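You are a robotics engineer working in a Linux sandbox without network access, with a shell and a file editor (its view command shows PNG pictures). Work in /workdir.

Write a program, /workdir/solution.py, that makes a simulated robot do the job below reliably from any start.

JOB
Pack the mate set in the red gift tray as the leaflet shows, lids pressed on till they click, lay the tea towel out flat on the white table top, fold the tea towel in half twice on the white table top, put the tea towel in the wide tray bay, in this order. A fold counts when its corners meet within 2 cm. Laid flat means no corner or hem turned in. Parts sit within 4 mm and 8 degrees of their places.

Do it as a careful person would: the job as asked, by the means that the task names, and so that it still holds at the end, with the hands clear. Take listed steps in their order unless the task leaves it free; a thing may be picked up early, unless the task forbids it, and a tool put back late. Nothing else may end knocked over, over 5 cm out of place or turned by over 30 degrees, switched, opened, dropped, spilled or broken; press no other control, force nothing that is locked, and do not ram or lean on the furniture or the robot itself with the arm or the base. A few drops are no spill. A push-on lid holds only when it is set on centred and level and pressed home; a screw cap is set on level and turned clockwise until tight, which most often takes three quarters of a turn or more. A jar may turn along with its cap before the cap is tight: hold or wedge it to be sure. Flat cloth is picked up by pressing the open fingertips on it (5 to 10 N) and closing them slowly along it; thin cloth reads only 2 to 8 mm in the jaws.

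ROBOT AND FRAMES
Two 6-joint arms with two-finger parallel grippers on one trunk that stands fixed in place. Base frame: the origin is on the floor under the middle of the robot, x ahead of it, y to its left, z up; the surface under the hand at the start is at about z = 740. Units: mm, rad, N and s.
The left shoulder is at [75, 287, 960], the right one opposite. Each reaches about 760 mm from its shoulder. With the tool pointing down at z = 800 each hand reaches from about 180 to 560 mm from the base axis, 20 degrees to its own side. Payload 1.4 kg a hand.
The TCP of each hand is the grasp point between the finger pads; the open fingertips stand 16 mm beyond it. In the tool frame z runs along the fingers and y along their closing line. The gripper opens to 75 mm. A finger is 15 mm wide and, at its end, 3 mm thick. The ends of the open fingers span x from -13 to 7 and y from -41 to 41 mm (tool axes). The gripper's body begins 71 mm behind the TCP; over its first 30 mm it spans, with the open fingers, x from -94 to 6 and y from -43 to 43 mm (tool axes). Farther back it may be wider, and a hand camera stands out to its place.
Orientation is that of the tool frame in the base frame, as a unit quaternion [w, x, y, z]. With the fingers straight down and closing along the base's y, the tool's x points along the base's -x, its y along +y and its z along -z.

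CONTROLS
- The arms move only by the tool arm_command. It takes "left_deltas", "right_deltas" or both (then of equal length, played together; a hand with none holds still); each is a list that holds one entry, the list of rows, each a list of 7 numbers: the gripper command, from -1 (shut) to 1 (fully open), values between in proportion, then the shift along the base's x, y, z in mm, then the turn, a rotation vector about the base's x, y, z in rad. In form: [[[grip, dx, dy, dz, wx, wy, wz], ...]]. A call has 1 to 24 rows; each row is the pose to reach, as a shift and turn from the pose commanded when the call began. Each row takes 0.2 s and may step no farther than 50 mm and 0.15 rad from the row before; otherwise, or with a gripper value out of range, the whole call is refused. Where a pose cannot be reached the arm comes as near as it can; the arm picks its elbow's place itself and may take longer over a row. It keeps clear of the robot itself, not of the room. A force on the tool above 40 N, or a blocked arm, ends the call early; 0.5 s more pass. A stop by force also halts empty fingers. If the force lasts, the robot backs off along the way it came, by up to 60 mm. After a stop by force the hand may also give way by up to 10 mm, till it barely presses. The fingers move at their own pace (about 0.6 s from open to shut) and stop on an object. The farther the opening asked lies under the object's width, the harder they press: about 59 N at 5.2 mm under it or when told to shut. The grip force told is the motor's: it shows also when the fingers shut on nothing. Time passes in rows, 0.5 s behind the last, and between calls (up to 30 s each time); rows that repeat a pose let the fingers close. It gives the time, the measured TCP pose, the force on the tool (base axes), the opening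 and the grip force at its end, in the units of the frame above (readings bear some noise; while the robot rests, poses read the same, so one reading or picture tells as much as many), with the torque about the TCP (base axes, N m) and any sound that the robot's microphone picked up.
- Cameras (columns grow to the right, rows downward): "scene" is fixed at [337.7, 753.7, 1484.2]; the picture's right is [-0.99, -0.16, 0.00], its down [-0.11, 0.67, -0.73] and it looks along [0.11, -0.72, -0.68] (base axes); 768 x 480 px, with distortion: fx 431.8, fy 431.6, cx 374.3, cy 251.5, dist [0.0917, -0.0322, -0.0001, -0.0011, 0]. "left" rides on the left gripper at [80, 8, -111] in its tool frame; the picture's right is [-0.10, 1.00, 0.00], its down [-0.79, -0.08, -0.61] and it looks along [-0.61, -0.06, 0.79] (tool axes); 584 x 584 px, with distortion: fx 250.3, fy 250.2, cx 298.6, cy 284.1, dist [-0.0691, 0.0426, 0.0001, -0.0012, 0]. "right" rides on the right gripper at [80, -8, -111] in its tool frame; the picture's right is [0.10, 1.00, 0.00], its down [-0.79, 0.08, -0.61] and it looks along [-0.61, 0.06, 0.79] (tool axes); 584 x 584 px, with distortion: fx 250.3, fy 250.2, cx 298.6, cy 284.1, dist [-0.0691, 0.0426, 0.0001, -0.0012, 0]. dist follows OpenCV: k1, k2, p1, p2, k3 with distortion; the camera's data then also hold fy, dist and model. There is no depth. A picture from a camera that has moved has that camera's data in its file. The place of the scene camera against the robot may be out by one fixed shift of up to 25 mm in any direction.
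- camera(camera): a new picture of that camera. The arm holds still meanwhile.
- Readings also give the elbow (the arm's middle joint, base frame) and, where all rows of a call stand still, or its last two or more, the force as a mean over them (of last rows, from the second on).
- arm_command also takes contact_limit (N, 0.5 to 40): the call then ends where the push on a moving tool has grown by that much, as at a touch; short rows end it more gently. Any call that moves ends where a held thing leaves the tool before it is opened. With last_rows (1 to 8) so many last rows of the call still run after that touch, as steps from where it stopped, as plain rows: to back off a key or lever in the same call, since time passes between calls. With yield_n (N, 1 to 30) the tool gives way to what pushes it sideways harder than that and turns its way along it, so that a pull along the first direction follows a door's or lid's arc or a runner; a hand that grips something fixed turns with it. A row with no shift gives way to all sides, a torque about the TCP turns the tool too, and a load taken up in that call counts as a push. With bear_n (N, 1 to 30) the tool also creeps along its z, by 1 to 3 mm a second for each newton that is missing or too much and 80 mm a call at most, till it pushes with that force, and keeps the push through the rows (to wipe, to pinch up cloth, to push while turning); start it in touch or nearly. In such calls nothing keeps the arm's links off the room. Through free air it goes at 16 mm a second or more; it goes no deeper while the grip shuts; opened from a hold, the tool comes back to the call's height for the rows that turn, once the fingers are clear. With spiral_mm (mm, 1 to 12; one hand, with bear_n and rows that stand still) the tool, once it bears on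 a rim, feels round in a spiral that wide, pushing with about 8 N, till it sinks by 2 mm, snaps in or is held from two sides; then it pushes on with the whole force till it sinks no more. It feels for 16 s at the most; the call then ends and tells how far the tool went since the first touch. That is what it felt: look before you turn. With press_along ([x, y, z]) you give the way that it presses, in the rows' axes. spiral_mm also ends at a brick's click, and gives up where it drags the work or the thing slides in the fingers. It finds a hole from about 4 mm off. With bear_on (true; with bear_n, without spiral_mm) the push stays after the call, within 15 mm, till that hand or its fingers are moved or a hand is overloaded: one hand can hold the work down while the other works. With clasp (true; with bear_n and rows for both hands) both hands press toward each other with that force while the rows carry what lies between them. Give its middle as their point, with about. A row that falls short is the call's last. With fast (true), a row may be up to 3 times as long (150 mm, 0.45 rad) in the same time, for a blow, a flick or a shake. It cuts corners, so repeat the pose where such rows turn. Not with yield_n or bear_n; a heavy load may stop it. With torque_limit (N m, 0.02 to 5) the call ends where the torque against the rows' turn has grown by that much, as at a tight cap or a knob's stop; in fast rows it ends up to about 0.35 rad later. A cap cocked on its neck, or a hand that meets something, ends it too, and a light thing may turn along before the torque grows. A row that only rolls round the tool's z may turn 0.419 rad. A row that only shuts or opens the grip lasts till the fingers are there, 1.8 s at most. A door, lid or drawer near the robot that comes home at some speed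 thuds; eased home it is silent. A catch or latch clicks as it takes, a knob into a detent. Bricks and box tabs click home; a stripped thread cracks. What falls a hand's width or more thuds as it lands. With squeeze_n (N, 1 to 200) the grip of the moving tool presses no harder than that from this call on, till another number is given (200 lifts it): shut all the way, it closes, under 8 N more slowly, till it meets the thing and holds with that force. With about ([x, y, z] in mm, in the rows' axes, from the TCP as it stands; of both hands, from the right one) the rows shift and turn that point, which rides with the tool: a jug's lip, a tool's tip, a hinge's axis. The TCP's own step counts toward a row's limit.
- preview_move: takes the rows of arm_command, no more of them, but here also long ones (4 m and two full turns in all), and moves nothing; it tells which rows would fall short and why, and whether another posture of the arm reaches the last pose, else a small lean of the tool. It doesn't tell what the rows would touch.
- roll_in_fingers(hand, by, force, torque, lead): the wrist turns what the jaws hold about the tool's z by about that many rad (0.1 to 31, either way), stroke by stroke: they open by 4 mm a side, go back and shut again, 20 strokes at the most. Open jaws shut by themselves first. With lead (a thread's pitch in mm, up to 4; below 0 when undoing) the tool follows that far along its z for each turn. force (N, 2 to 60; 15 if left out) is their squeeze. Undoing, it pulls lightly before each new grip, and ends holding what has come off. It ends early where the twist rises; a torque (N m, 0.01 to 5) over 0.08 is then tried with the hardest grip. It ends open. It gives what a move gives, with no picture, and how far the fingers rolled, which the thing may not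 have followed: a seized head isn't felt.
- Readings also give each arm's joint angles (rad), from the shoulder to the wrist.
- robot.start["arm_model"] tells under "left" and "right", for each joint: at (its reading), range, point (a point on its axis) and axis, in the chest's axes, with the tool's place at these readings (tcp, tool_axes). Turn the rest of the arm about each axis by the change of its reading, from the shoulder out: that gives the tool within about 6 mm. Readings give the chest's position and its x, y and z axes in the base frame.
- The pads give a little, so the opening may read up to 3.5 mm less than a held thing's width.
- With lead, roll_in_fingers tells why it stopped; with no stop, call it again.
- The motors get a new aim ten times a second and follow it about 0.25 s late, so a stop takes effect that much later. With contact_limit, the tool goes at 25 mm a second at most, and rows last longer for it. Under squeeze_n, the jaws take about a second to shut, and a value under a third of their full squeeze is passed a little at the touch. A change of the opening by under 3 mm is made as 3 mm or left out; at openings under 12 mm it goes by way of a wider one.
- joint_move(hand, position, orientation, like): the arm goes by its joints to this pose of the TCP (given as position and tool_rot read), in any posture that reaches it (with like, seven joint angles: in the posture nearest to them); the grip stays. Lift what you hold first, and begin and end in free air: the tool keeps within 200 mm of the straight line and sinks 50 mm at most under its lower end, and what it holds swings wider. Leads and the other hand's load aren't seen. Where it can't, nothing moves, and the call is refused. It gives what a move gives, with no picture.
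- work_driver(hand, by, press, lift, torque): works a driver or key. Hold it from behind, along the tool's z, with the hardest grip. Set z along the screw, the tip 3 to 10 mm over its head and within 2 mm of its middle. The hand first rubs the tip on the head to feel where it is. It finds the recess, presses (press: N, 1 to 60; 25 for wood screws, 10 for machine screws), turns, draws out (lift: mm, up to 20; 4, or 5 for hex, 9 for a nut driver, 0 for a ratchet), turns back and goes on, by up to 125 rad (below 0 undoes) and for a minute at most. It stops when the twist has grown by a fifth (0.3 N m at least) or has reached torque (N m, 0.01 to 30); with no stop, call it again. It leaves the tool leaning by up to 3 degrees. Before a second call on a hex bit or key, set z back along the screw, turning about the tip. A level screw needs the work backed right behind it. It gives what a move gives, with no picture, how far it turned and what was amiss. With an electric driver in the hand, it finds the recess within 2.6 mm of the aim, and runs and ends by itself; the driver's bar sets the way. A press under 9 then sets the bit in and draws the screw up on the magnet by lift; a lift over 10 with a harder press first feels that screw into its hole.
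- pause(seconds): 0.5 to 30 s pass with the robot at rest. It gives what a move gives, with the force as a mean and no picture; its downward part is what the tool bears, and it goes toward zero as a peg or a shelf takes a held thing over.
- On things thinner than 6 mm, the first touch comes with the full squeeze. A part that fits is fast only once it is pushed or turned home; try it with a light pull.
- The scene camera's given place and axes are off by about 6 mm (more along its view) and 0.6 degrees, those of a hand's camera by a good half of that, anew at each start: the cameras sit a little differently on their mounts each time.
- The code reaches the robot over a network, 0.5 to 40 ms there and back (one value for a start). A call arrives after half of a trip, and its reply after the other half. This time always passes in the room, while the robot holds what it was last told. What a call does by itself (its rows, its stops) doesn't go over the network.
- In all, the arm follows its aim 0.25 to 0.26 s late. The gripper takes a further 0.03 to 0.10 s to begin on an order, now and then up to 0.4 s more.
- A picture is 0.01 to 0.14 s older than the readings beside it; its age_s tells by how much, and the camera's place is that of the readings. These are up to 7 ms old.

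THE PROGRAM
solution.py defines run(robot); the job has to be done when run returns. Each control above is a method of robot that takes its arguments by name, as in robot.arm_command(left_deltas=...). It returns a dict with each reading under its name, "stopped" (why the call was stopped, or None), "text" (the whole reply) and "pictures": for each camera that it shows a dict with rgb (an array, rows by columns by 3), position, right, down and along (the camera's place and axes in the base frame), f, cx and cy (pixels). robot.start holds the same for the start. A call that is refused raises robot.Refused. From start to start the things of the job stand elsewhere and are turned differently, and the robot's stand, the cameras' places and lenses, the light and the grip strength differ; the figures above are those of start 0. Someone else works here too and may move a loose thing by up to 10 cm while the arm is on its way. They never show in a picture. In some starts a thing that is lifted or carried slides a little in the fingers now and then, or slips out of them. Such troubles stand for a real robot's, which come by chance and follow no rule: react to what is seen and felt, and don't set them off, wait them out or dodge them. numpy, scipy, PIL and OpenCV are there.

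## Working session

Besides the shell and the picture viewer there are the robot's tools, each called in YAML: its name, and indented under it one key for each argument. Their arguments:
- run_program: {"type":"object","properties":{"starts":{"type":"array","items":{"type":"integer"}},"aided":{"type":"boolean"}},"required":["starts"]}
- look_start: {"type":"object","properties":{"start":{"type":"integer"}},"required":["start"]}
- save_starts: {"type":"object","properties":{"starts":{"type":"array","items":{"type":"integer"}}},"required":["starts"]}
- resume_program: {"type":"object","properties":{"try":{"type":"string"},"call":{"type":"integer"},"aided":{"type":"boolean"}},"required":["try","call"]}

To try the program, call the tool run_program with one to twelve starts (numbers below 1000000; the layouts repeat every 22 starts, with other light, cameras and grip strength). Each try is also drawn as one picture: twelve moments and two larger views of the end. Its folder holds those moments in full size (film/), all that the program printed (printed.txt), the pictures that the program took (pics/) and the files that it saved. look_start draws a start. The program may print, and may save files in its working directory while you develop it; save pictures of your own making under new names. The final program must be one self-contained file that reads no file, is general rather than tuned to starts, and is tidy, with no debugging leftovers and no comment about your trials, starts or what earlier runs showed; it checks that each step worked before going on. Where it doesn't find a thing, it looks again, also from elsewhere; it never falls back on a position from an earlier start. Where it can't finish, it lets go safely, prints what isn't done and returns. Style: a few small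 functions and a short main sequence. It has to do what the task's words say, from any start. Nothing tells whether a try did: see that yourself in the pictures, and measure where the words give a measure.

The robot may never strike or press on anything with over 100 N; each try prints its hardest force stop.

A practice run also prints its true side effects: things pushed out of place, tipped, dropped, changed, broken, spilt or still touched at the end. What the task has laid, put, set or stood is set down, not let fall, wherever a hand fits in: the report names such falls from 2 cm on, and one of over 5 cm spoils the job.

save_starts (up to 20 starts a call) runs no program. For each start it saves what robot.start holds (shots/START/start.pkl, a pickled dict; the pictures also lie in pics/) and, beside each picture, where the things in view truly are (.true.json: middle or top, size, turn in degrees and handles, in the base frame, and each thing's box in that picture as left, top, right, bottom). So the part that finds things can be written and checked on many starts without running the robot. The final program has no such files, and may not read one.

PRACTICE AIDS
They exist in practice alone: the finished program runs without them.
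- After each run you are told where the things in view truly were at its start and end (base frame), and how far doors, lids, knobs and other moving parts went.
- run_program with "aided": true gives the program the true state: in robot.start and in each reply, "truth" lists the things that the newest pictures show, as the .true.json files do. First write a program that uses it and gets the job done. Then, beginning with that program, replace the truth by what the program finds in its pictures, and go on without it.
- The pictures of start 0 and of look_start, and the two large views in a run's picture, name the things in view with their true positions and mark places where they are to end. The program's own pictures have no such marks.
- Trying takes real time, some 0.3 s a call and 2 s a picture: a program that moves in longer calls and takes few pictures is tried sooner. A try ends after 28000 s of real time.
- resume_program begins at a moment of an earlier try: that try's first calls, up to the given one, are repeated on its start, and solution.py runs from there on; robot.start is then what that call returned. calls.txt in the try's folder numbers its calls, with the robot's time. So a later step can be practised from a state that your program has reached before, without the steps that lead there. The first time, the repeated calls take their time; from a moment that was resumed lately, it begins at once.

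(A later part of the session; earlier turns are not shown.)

run_program:
  starts: [15,16,17,18,19,20,21,22,25,26,29,34]
  aided: true

```text
start 15: the program ran to its end; ended at 265 s after 203 calls; force stops 0; side effects: none; picture: runs/051_start15/film.png
truly, at the start (base frame, mm): green yerba tin middle [600.0, -295.0, 789.0], turned -90.0 degrees; pink sugar tin middle [600.0, -375.0, 789.0], turned -90.0 degrees; orange coffee tin middle [600.0, -215.0, 789.0], turned -90.0 degrees; wooden mate cup middle [582.0, -500.0, 785.0], turned -41.0 degrees; steel drinking straw middle [517.0, -509.0, 770.0], turned -90.0 degrees; green tin lid middle [518.0, -215.0, 754.0], turned -90.0 degrees; pink tin lid middle [518.0, -295.0, 754.0], turned -90.0 degrees; orange tin lid middle [518.0, -375.0, 754.0], turned -90.0 degrees; tea towel middle [364.0, 148.0, 765.0], its own corners [[352.0, 121.0, 741.0], [492.0, 196.0, 741.0], [435.0, 105.0, 748.0], [263.0, 59.0, 741.0]], 17% lying open; white table top top [520.0, -90.0, 740.0], turned -90.0 degrees; wide tray bay top [310.0, -301.0, 745.0], turned -90.0 degrees; red gift tray middle [310.0, -390.0, 757.0], turned -90.0 degrees; mate set board middle [560.0, -390.0, 758.0], turned -90.0 degrees
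truly, at the end (base frame, mm): green yerba tin middle [405.0, -471.0, 788.0], turned -171.0 degrees; pink sugar tin middle [404.0, -557.0, 788.0], turned -130.0 degrees; orange coffee tin middle [315.0, -471.0, 788.0], turned -138.0 degrees; wooden mate cup middle [316.0, -557.0, 784.0], turned -73.0 degrees; steel drinking straw middle [219.0, -513.0, 769.0], turned -90.0 degrees; green tin lid middle [405.0, -471.0, 831.0], turned -123.0 degrees; pink tin lid middle [404.0, -557.0, 831.0], turned -131.0 degrees; orange tin lid middle [315.0, -471.0, 831.0], turned -110.0 degrees; tea towel middle [364.0, 148.0, 765.0], its own corners [[352.0, 121.0, 741.0], [492.0, 196.0, 741.0], [435.0, 105.0, 748.0], [263.0, 59.0, 741.0]], 17% lying open; white table top top [520.0, -90.0, 740.0], turned -90.0 degrees; wide tray bay top [310.0, -301.0, 745.0], turned -90.0 degrees; red gift tray middle [310.0, -390.0, 757.0], turned -90.0 degrees; mate set board middle [560.0, -390.0, 758.0], turned -90.0 degrees

start 16: the program ran to its end; ended at 255 s after 179 calls; force stops 1, the hardest at 42 N; side effects: none; picture: runs/051_start16/film.png
truly, at the start (base frame, mm): green yerba tin middle [609.0, -250.0, 789.0], turned -163.0 degrees; pink sugar tin middle [600.0, -375.0, 789.0], turned -90.0 degrees; orange coffee tin middle [621.0, -161.0, 787.0], turned -3.0 degrees; wooden mate cup middle [583.0, -549.0, 785.0], turned 60.0 degrees; steel drinking straw middle [517.0, -510.0, 770.0], turned -90.0 degrees; green tin lid middle [541.0, -169.0, 753.0], turned -95.0 degrees; pink tin lid middle [518.0, -295.0, 754.0], turned -90.0 degrees; orange tin lid middle [594.0, -463.0, 754.0], turned -94.0 degrees; tea towel middle [387.0, 150.0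, 763.0], its own corners [[362.0, 140.0, 741.0], [528.0, 122.0, 741.0], [423.0, 69.0, 741.0], [240.0, 147.0, 741.0]], 18% lying open; white table top top [520.0, -90.0, 740.0], turned -90.0 degrees; wide tray bay top [310.0, -301.0, 745.0], turned -90.0 degrees; red gift tray middle [310.0, -390.0, 757.0], turned -90.0 degrees; mate set board middle [560.0, -390.0, 758.0], turned -90.0 degrees
truly, at the end (base frame, mm): green yerba tin middle [548.0, -101.0, 768.0], turned 163.0 degrees; pink sugar tin middle [405.0, -556.0, 788.0], turned -141.0 degrees; orange coffee tin middle [315.0, -472.0, 788.0], turned -71.0 degrees; wooden mate cup middle [583.0, -549.0, 785.0], turned 60.0 degrees; steel drinking straw middle [518.0, -509.0, 770.0], turned -90.0 degrees; green tin lid middle [560.0, -59.0, 768.0], turned 163.0 degrees; pink tin lid middle [518.0, -295.0, 754.0], turned -90.0 degrees; orange tin lid middle [594.0, -463.0, 754.0], turned -94.0 degrees; tea towel middle [387.0, 150.0, 763.0], its own corners [[362.0, 140.0, 741.0], [528.0, 122.0, 741.0], [423.0, 69.0, 741.0], [240.0, 147.0, 741.0]], 18% lying open; white table top top [520.0, -90.0, 740.0], turned -90.0 degrees; wide tray bay top [310.0, -301.0, 745.0], turned -90.0 degrees; red gift tray middle [310.0, -390.0, 757.0], turned -90.0 degrees; mate set board middle [560.0, -390.0, 758.0], turned -90.0 degrees
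Not done: the green lid is not packed.

start 17: the program ran to its end; ended at 260 s after 205 calls; force stops 0; side effects: none; picture: runs/051_start17/film.png
truly, at the start (base frame, mm): green yerba tin middle [600.0, -295.0, 789.0], turned -90.0 degrees; pink sugar tin middle [600.0, -375.0, 789.0], turned -90.0 degrees; orange coffee tin middle [637.0, -181.0, 789.0], turned 86.0 degrees; wooden mate cup middle [632.0, -545.0, 785.0], turned 55.0 degrees; steel drinking straw middle [517.0, -509.0, 770.0], turned -90.0 degrees; green tin lid middle [518.0, -215.0, 754.0], turned -90.0 degrees; pink tin lid middle [518.0, -295.0, 754.0], turned -90.0 degrees; orange tin lid middle [518.0, -375.0, 754.0], turned -90.0 degrees; tea towel middle [343.0, 123.0, 765.0], its own corners [[323.0, 103.0, 741.0], [481.0, 156.0, 741.0], [406.0, 61.0, 746.0], [201.0, 79.0, 741.0]], 18% lying open; white table top top [520.0, -90.0, 740.0], turned -90.0 degrees; wide tray bay top [310.0, -301.0, 745.0], turned -90.0 degrees; red gift tray middle [310.0, -390.0, 757.0], turned -90.0 degrees; mate set board middle [560.0, -390.0, 758.0], turned -90.0 degrees
truly, at the end (base frame, mm): green yerba tin middle [406.0, -473.0, 788.0], turned -81.0 degrees; pink sugar tin middle [405.0, -557.0, 788.0], turned -121.0 degrees; orange coffee tin middle [316.0, -472.0, 788.0], turned 50.0 degrees; wooden mate cup middle [316.0, -557.0, 784.0], turned 91.0 degrees; steel drinking straw middle [219.0, -511.0, 769.0], turned -90.0 degrees; green tin lid middle [406.0, -473.0, 831.0], turned -137.0 degrees; pink tin lid middle [405.0, -557.0, 831.0], turned -177.0 degrees; orange tin lid middle [316.0, -472.0, 831.0], turned -106.0 degrees; tea towel middle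 [343.0, 123.0, 765.0], its own corners [[323.0, 103.0, 741.0], [481.0, 156.0, 741.0], [406.0, 61.0, 746.0], [201.0, 79.0, 741.0]], 18% lying open; white table top top [520.0, -90.0, 740.0], turned -90.0 degrees; wide tray bay top [310.0, -301.0, 745.0], turned -90.0 degrees; red gift tray middle [310.0, -390.0, 757.0], turned -90.0 degrees; mate set board middle [560.0, -390.0, 758.0], turned -90.0 degrees

start 18: the program ran to its end; ended at 321 s after 235 calls; force stops 0; side effects: none; picture: runs/051_start18/film.png
truly, at the start (base frame, mm): green yerba tin middle [631.0, -288.0, 789.0], turned 2.0 degrees; pink sugar tin middle [630.0, -375.0, 789.0], turned -144.0 degrees; orange coffee tin middle [608.0, -165.0, 788.0], turned -22.0 degrees; wooden mate cup middle [604.0, -465.0, 785.0], turned -90.0 degrees; steel drinking straw middle [522.0, -510.0, 770.0], turned -90.0 degrees; green tin lid middle [522.0, -185.0, 754.0], turned -22.0 degrees; pink tin lid middle [520.0, -378.0, 754.0], turned -94.0 degrees; orange tin lid middle [599.0, -547.0, 754.0], turned -131.0 degrees; tea towel middle [344.0, 97.0, 764.0], its own corners [[326.0, 92.0, 741.0], [481.0, 84.0, 741.0], [393.0, 19.0, 750.0], [201.0, 87.0, 741.0]], 19% lying open; white table top top [520.0, -90.0, 740.0], turned -90.0 degrees; wide tray bay top [310.0, -301.0, 745.0], turned -90.0 degrees; red gift tray middle [310.0, -390.0, 757.0], turned -90.0 degrees; mate set board middle [564.0, -390.0, 758.0], turned -90.0 degrees
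truly, at the end (base frame, mm): green yerba tin middle [468.0, -517.0, 788.0], turned -24.0 degrees; pink sugar tin middle [479.0, -601.0, 788.0], turned 176.0 degrees; orange coffee tin middle [379.0, -527.0, 788.0], turned -73.0 degrees; wooden mate cup middle [639.0, -467.0, 785.0], turned -83.0 degrees; steel drinking straw middle [562.0, -520.0, 770.0], turned -85.0 degrees; green tin lid middle [468.0, -517.0, 831.0], turned -57.0 degrees; pink tin lid middle [479.0, -601.0, 831.0], turned -165.0 degrees; orange tin lid middle [597.0, -560.0, 768.0], turned -156.0 degrees; tea towel middle [344.0, 97.0, 764.0], its own corners [[326.0, 92.0, 741.0], [481.0, 84.0, 741.0], [393.0, 19.0, 750.0], [201.0, 87.0, 741.0]], 19% lying open; white table top top [520.0, -90.0, 740.0], turned -90.0 degrees; wide tray bay top [355.0, -358.0, 745.0], turned -83.0 degrees; red gift tray middle [365.0, -446.0, 757.0], turned -83.0 degrees; mate set board middle [591.0, -397.0, 758.0], turned -83.0 degrees
Not done: the orange lid is not packed.

start 19: the program ran to its end; ended at 268 s after 204 calls; force stops 0; side effects: none; picture: runs/051_start19/film.png
truly, at the start (base frame, mm): green yerba tin middle [600.0, -295.0, 789.0], turned -90.0 degrees; pink sugar tin middle [651.0, -376.0, 787.0], turned 154.0 degrees; orange coffee tin middle [619.0, -163.0, 787.0], turned 173.0 degrees; wooden mate cup middle [651.0, -550.0, 784.0], turned 120.0 degrees; steel drinking straw middle [517.0, -510.0, 770.0], turned -90.0 degrees; green tin lid middle [525.0, -184.0, 754.0], turned 175.0 degrees; pink tin lid middle [518.0, -295.0, 754.0], turned -90.0 degrees; orange tin lid middle [518.0, -375.0, 754.0], turned -90.0 degrees; tea towel middle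 [408.0, 121.0, 766.0], its own corners [[377.0, 106.0, 741.0], [541.0, 91.0, 741.0], [456.0, 37.0, 741.0], [258.0, 129.0, 741.0]], 18% lying open; white table top top [520.0, -90.0, 740.0], turned -90.0 degrees; wide tray bay top [310.0, -301.0, 745.0], turned -90.0 degrees; red gift tray middle [310.0, -390.0, 757.0], turned -90.0 degrees; mate set board middle [560.0, -390.0, 758.0], turned -90.0 degrees
truly, at the end (base frame, mm): green yerba tin middle [405.0, -472.0, 788.0], turned -113.0 degrees; pink sugar tin middle [404.0, -556.0, 788.0], turned 161.0 degrees; orange coffee tin middle [316.0, -472.0, 788.0], turned 120.0 degrees; wooden mate cup middle [313.0, -556.0, 784.0], turned 143.0 degrees; steel drinking straw middle [219.0, -512.0, 769.0], turned -90.0 degrees; green tin lid middle [405.0, -472.0, 831.0], turned 135.0 degrees; pink tin lid middle [404.0, -556.0, 831.0], turned -154.0 degrees; orange tin lid middle [316.0, -472.0, 831.0], turned -114.0 degrees; tea towel middle [408.0, 121.0, 766.0], its own corners [[377.0, 106.0, 741.0], [541.0, 91.0, 741.0], [456.0, 37.0, 741.0], [258.0, 129.0, 741.0]], 18% lying open; white table top top [520.0, -90.0, 740.0], turned -90.0 degrees; wide tray bay top [310.0, -301.0, 745.0], turned -90.0 degrees; red gift tray middle [310.0, -390.0, 757.0], turned -90.0 degrees; mate set board middle [560.0, -390.0, 758.0], turned -90.0 degrees

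start 20: the program ran to its end; ended at 268 s after 217 calls; force stops 0; side effects: none; picture: runs/051_start20/film.png
truly, at the start (base frame, mm): green yerba tin middle [600.0, -295.0, 789.0], turned -90.0 degrees; pink sugar tin middle [634.0, -407.0, 789.0], turned 28.0 degrees; orange coffee tin middle [593.0, -190.0, 789.0], turned -80.0 degrees; wooden mate cup middle [633.0, -484.0, 785.0], turned 2.0 degrees; steel drinking straw middle [517.0, -509.0, 770.0], turned -90.0 degrees; green tin lid middle [518.0, -215.0, 754.0], turned -90.0 degrees; pink tin lid middle [518.0, -295.0, 754.0], turned -90.0 degrees; orange tin lid middle [518.0, -375.0, 754.0], turned -90.0 degrees; tea towel middle [397.0, 107.0, 767.0], its own corners [[381.0, 80.0, 741.0], [517.0, 152.0, 741.0], [456.0, 56.0, 746.0], [271.0, 38.0, 741.0]], 16% lying open; white table top top [520.0, -90.0, 740.0], turned -90.0 degrees; wide tray bay top [310.0, -301.0, 745.0], turned -90.0 degrees; red gift tray middle [310.0, -390.0, 757.0], turned -90.0 degrees; mate set board middle [560.0, -390.0, 758.0], turned -90.0 degrees
truly, at the end (base frame, mm): green yerba tin middle [404.0, -472.0, 788.0], turned -114.0 degrees; pink sugar tin middle [405.0, -556.0, 788.0], turned 13.0 degrees; orange coffee tin middle [314.0, -472.0, 788.0], turned -135.0 degrees; wooden mate cup middle [315.0, -557.0, 784.0], turned -38.0 degrees; steel drinking straw middle [220.0, -512.0, 769.0], turned -90.0 degrees; green tin lid middle [404.0, -472.0, 831.0], turned -133.0 degrees; pink tin lid middle [405.0, -556.0, 831.0], turned -130.0 degrees; orange tin lid middle [314.0, -472.0, 831.0], turned -112.0 degrees; tea towel middle [397.0, 107.0, 767.0], its own corners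 [[381.0, 80.0, 741.0], [517.0, 152.0, 741.0], [456.0, 56.0, 746.0], [271.0, 38.0, 741.0]], 16% lying open; white table top top [520.0, -90.0, 740.0], turned -90.0 degrees; wide tray bay top [310.0, -301.0, 745.0], turned -90.0 degrees; red gift tray middle [310.0, -390.0, 757.0], turned -90.0 degrees; mate set board middle [559.0, -390.0, 758.0], turned -90.0 degrees

start 21: the program ran to its end; ended at 274 s after 220 calls; force stops 0; side effects: none; picture: runs/051_start21/film.png
truly, at the start (base frame, mm): green yerba tin middle [629.0, -301.0, 789.0], turned -98.0 degrees; pink sugar tin middle [655.0, -388.0, 787.0], turned 154.0 degrees; orange coffee tin middle [610.0, -222.0, 789.0], turned -101.0 degrees; wooden mate cup middle [615.0, -492.0, 785.0], turned -33.0 degrees; steel drinking straw middle [517.0, -509.0, 770.0], turned -90.0 degrees; green tin lid middle [520.0, -167.0, 753.0], turned 124.0 degrees; pink tin lid middle [518.0, -295.0, 754.0], turned -90.0 degrees; orange tin lid middle [518.0, -375.0, 754.0], turned -90.0 degrees; tea towel middle [337.0, 114.0, 765.0], its own corners [[315.0, 97.0, 741.0], [477.0, 128.0, 741.0], [404.0, 51.0, 741.0], [199.0, 60.0, 741.0]], 19% lying open; white table top top [520.0, -90.0, 740.0], turned -90.0 degrees; wide tray bay top [310.0, -301.0, 745.0], turned -90.0 degrees; red gift tray middle [310.0, -390.0, 757.0], turned -90.0 degrees; mate set board middle [560.0, -390.0, 758.0], turned -90.0 degrees
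truly, at the end (base frame, mm): green yerba tin middle [404.0, -472.0, 788.0], turned -143.0 degrees; pink sugar tin middle [406.0, -557.0, 788.0], turned 162.0 degrees; orange coffee tin middle [315.0, -471.0, 788.0], turned -149.0 degrees; wooden mate cup middle [314.0, -556.0, 784.0], turned -73.0 degrees; steel drinking straw middle [219.0, -512.0, 769.0], turned -90.0 degrees; green tin lid middle [404.0, -473.0, 832.0], turned 74.0 degrees; pink tin lid middle [406.0, -557.0, 831.0], turned -130.0 degrees; orange tin lid middle [315.0, -471.0, 831.0], turned -122.0 degrees; tea towel middle [337.0, 114.0, 765.0], its own corners [[315.0, 97.0, 741.0], [477.0, 128.0, 741.0], [404.0, 51.0, 741.0], [199.0, 60.0, 741.0]], 19% lying open; white table top top [520.0, -90.0, 740.0], turned -90.0 degrees; wide tray bay top [310.0, -301.0, 745.0], turned -90.0 degrees; red gift tray middle [310.0, -390.0, 757.0], turned -90.0 degrees; mate set board middle [560.0, -390.0, 758.0], turned -90.0 degrees

start 22: the program ran to its end; ended at 239 s after 188 calls; force stops 0; side effects: none; picture: runs/051_start22/film.png
truly, at the start (base frame, mm): green yerba tin middle [650.0, -295.0, 789.0], turned -90.0 degrees; pink sugar tin middle [650.0, -375.0, 789.0], turned -90.0 degrees; orange coffee tin middle [650.0, -215.0, 789.0], turned -90.0 degrees; wooden mate cup middle [675.0, -500.0, 785.0], turned 43.0 degrees; steel drinking straw middle [567.0, -509.0, 770.0], turned -90.0 degrees; green tin lid middle [568.0, -215.0, 754.0], turned -90.0 degrees; pink tin lid middle [568.0, -295.0, 754.0], turned -90.0 degrees; orange tin lid middle [568.0, -375.0, 754.0], turned -90.0 degrees; tea towel middle [382.0, 142.0, 766.0], its own corners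 [[357.0, 121.0, 741.0], [512.0, 183.0, 741.0], [450.0, 93.0, 749.0], [258.0, 61.0, 741.0]], 17% lying open; white table top top [570.0, -90.0, 740.0], turned -90.0 degrees; wide tray bay top [360.0, -301.0, 745.0], turned -90.0 degrees; red gift tray middle [360.0, -390.0, 757.0], turned -90.0 degrees; mate set board middle [610.0, -390.0, 758.0], turned -90.0 degrees
truly, at the end (base frame, mm): green yerba tin middle [455.0, -472.0, 788.0], turned -114.0 degrees; pink sugar tin middle [456.0, -556.0, 788.0], turned -81.0 degrees; orange coffee tin middle [364.0, -471.0, 788.0], turned -130.0 degrees; wooden mate cup middle [365.0, -556.0, 784.0], turned 76.0 degrees; steel drinking straw middle [271.0, -513.0, 769.0], turned -89.0 degrees; green tin lid middle [455.0, -472.0, 831.0], turned -123.0 degrees; pink tin lid middle [456.0, -556.0, 831.0], turned -129.0 degrees; orange tin lid middle [364.0, -471.0, 831.0], turned -114.0 degrees; tea towel middle [382.0, 142.0, 766.0], its own corners [[357.0, 121.0, 741.0], [512.0, 183.0, 741.0], [450.0, 93.0, 749.0], [258.0, 61.0, 741.0]], 17% lying open; white table top top [570.0, -90.0, 740.0], turned -90.0 degrees; wide tray bay top [360.0, -301.0, 745.0], turned -90.0 degrees; red gift tray middle [360.0, -390.0, 757.0], turned -90.0 degrees; mate set board middle [609.0, -390.0, 758.0], turned -90.0 degrees

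start 25: the program ran to its end; ended at 261 s after 205 calls; force stops 0; side effects: none; picture: runs/051_start25/film.png
truly, at the start (base frame, mm): green yerba tin middle [656.0, -364.0, 787.0], turned 65.0 degrees; pink sugar tin middle [577.0, -576.0, 789.0], turned 74.0 degrees; orange coffee tin middle [618.0, -161.0, 787.0], turned 132.0 degrees; wooden mate cup middle [600.0, -465.0, 785.0], turned -90.0 degrees; steel drinking straw middle [517.0, -510.0, 770.0], turned -90.0 degrees; green tin lid middle [518.0, -215.0, 754.0], turned -90.0 degrees; pink tin lid middle [518.0, -295.0, 754.0], turned -90.0 degrees; orange tin lid middle [518.0, -375.0, 754.0], turned -90.0 degrees; tea towel middle [360.0, 95.0, 769.0], its own corners [[335.0, 73.0, 741.0], [496.0, 90.0, 741.0], [413.0, 27.0, 782.0], [222.0, 47.0, 741.0]], 17% lying open; white table top top [520.0, -90.0, 740.0], turned -90.0 degrees; wide tray bay top [310.0, -301.0, 745.0], turned -90.0 degrees; red gift tray middle [310.0, -390.0, 757.0], turned -90.0 degrees; mate set board middle [560.0, -390.0, 758.0], turned -90.0 degrees
truly, at the end (base frame, mm): green yerba tin middle [405.0, -473.0, 788.0], turned 43.0 degrees; pink sugar tin middle [405.0, -556.0, 788.0], turned 49.0 degrees; orange coffee tin middle [315.0, -472.0, 788.0], turned 72.0 degrees; wooden mate cup middle [315.0, -555.0, 784.0], turned -123.0 degrees; steel drinking straw middle [219.0, -513.0, 769.0], turned -90.0 degrees; green tin lid middle [405.0, -473.0, 831.0], turned -131.0 degrees; pink tin lid middle [405.0, -556.0, 831.0], turned -129.0 degrees; orange tin lid middle [315.0, -472.0, 831.0], turned -142.0 degrees; tea towel middle [360.0, 95.0, 769.0], its own corners [[335.0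, 73.0, 741.0], [496.0, 90.0, 741.0], [413.0, 27.0, 782.0], [222.0, 47.0, 741.0]], 17% lying open; white table top top [520.0, -90.0, 740.0], turned -90.0 degrees; wide tray bay top [310.0, -301.0, 745.0], turned -90.0 degrees; red gift tray middle [310.0, -390.0, 757.0], turned -90.0 degrees; mate set board middle [559.0, -390.0, 758.0], turned -90.0 degrees

start 26: the program ran to its end; ended at 245 s after 193 calls; force stops 0; side effects: none; picture: runs/051_start26/film.png
truly, at the start (base frame, mm): green yerba tin middle [592.0, -232.0, 789.0], turned -15.0 degrees; pink sugar tin middle [567.0, -465.0, 789.0], turned 86.0 degrees; orange coffee tin middle [628.0, -91.0, 789.0], turned 49.0 degrees; wooden mate cup middle [636.0, -323.0, 785.0], turned -68.0 degrees; steel drinking straw middle [515.0, -419.0, 770.0], turned -90.0 degrees; green tin lid middle [516.0, -125.0, 754.0], turned -90.0 degrees; pink tin lid middle [516.0, -205.0, 754.0], turned -90.0 degrees; orange tin lid middle [516.0, -285.0, 754.0], turned -90.0 degrees; tea towel middle [365.0, 202.0, 764.0], its own corners [[334.0, 200.0, 741.0], [498.0, 203.0, 741.0], [412.0, 131.0, 741.0], [206.0, 194.0, 741.0]], 19% lying open; white table top top [520.0, 10.0, 740.0], turned -90.0 degrees; wide tray bay top [310.0, -201.0, 745.0], turned -90.0 degrees; red gift tray middle [310.0, -290.0, 757.0], turned -90.0 degrees; mate set board middle [558.0, -300.0, 758.0], turned -90.0 degrees; mate set leaflet middle [697.0, 200.0, 873.0], turned -76.0 degrees
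truly, at the end (base frame, mm): green yerba tin middle [405.0, -371.0, 788.0], turned -31.0 degrees; pink sugar tin middle [405.0, -456.0, 788.0], turned 62.0 degrees; orange coffee tin middle [316.0, -372.0, 788.0], turned -30.0 degrees; wooden mate cup middle [314.0, -455.0, 784.0], turned -126.0 degrees; steel drinking straw middle [218.0, -411.0, 769.0], turned -90.0 degrees; green tin lid middle [405.0, -371.0, 831.0], turned -122.0 degrees; pink tin lid middle [405.0, -456.0, 831.0], turned -122.0 degrees; orange tin lid middle [316.0, -372.0, 831.0], turned -91.0 degrees; tea towel middle [365.0, 202.0, 764.0], its own corners [[334.0, 200.0, 741.0], [498.0, 203.0, 741.0], [412.0, 131.0, 741.0], [206.0, 194.0, 741.0]], 19% lying open; white table top top [520.0, 10.0, 740.0], turned -90.0 degrees; wide tray bay top [310.0, -201.0, 745.0], turned -90.0 degrees; red gift tray middle [310.0, -290.0, 757.0], turned -90.0 degrees; mate set board middle [558.0, -300.0, 758.0], turned -90.0 degrees

start 29: the program ran to its end; ended at 272 s after 197 calls; force stops 0; side effects: none; picture: runs/051_start29/film.png
truly, at the start (base frame, mm): green yerba tin middle [653.0, -193.0, 787.0], turned 25.0 degrees; pink sugar tin middle [600.0, -275.0, 789.0], turned -90.0 degrees; orange coffee tin middle [618.0, -63.0, 787.0], turned 147.0 degrees; wooden mate cup middle [575.0, -405.0, 785.0], turned 17.0 degrees; steel drinking straw middle [517.0, -410.0, 770.0], turned -90.0 degrees; green tin lid middle [518.0, -115.0, 754.0], turned -90.0 degrees; pink tin lid middle [518.0, -195.0, 754.0], turned -90.0 degrees; orange tin lid middle [518.0, -275.0, 754.0], turned -90.0 degrees; tea towel middle [388.0, 191.0, 763.0], its own corners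 [[368.0, 174.0, 741.0], [525.0, 175.0, 741.0], [434.0, 114.0, 749.0], [222.0, 211.0, 742.0]], 19% lying open; white table top top [520.0, 10.0, 740.0], turned -90.0 degrees; wide tray bay top [310.0, -201.0, 745.0], turned -90.0 degrees; red gift tray middle [310.0, -290.0, 757.0], turned -90.0 degrees; mate set board middle [560.0, -290.0, 758.0], turned -90.0 degrees
truly, at the end (base frame, mm): green yerba tin middle [405.0, -372.0, 788.0], turned 18.0 degrees; pink sugar tin middle [406.0, -456.0, 788.0], turned -138.0 degrees; orange coffee tin middle [316.0, -372.0, 788.0], turned 66.0 degrees; wooden mate cup middle [316.0, -455.0, 784.0], turned -15.0 degrees; steel drinking straw middle [219.0, -413.0, 769.0], turned -90.0 degrees; green tin lid middle [405.0, -372.0, 831.0], turned -122.0 degrees; pink tin lid middle [406.0, -456.0, 831.0], turned -130.0 degrees; orange tin lid middle [316.0, -372.0, 831.0], turned -114.0 degrees; tea towel middle [388.0, 191.0, 763.0], its own corners [[368.0, 174.0, 741.0], [525.0, 175.0, 741.0], [434.0, 114.0, 749.0], [222.0, 211.0, 742.0]], 19% lying open; white table top top [520.0, 10.0, 740.0], turned -90.0 degrees; wide tray bay top [310.0, -201.0, 745.0], turned -90.0 degrees; red gift tray middle [310.0, -290.0, 757.0], turned -90.0 degrees; mate set board middle [560.0, -290.0, 758.0], turned -90.0 degrees

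start 34: the program ran to its end; ended at 246 s after 196 calls; force stops 0; side effects: none; picture: runs/051_start34/film.png
truly, at the start (base frame, mm): green yerba tin middle [600.0, -295.0, 789.0], turned -90.0 degrees; pink sugar tin middle [600.0, -375.0, 789.0], turned -90.0 degrees; orange coffee tin middle [600.0, -215.0, 789.0], turned -90.0 degrees; wooden mate cup middle [656.0, -498.0, 783.0], turned -96.0 degrees; steel drinking straw middle [518.0, -509.0, 770.0], turned -90.0 degrees; green tin lid middle [516.0, -168.0, 753.0], turned 18.0 degrees; pink tin lid middle [518.0, -295.0, 754.0], turned -90.0 degrees; orange tin lid middle [518.0, -375.0, 754.0], turned -90.0 degrees; tea towel middle [409.0, 132.0, 764.0], its own corners [[399.0, 112.0, 741.0], [532.0, 190.0, 741.0], [489.0, 76.0, 741.0], [299.0, 53.0, 741.0]], 18% lying open; white table top top [520.0, -90.0, 740.0], turned -90.0 degrees; wide tray bay top [310.0, -301.0, 745.0], turned -90.0 degrees; red gift tray middle [310.0, -390.0, 757.0], turned -90.0 degrees; mate set board middle [560.0, -390.0, 758.0], turned -90.0 degrees
truly, at the end (base frame, mm): green yerba tin middle [404.0, -472.0, 788.0], turned -114.0 degrees; pink sugar tin middle [406.0, -556.0, 788.0], turned -122.0 degrees; orange coffee tin middle [315.0, -472.0, 788.0], turned -129.0 degrees; wooden mate cup middle [316.0, -556.0, 784.0], turned -77.0 degrees; steel drinking straw middle [219.0, -511.0, 769.0], turned -90.0 degrees; green tin lid middle [404.0, -472.0, 831.0], turned -30.0 degrees; pink tin lid middle [406.0, -556.0, 831.0], turned -90.0 degrees; orange tin lid middle [315.0, -472.0, 831.0], turned -113.0 degrees; tea towel middle [409.0, 132.0, 764.0], its own corners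 [[399.0, 112.0, 741.0], [532.0, 190.0, 741.0], [489.0, 76.0, 741.0], [299.0, 53.0, 741.0]], 18% lying open; white table top top [520.0, -90.0, 740.0], turned -90.0 degrees; wide tray bay top [310.0, -301.0, 745.0], turned -90.0 degrees; red gift tray middle [310.0, -390.0, 757.0], turned -90.0 degrees; mate set board middle [560.0, -390.0, 758.0], turned -90.0 degrees
```

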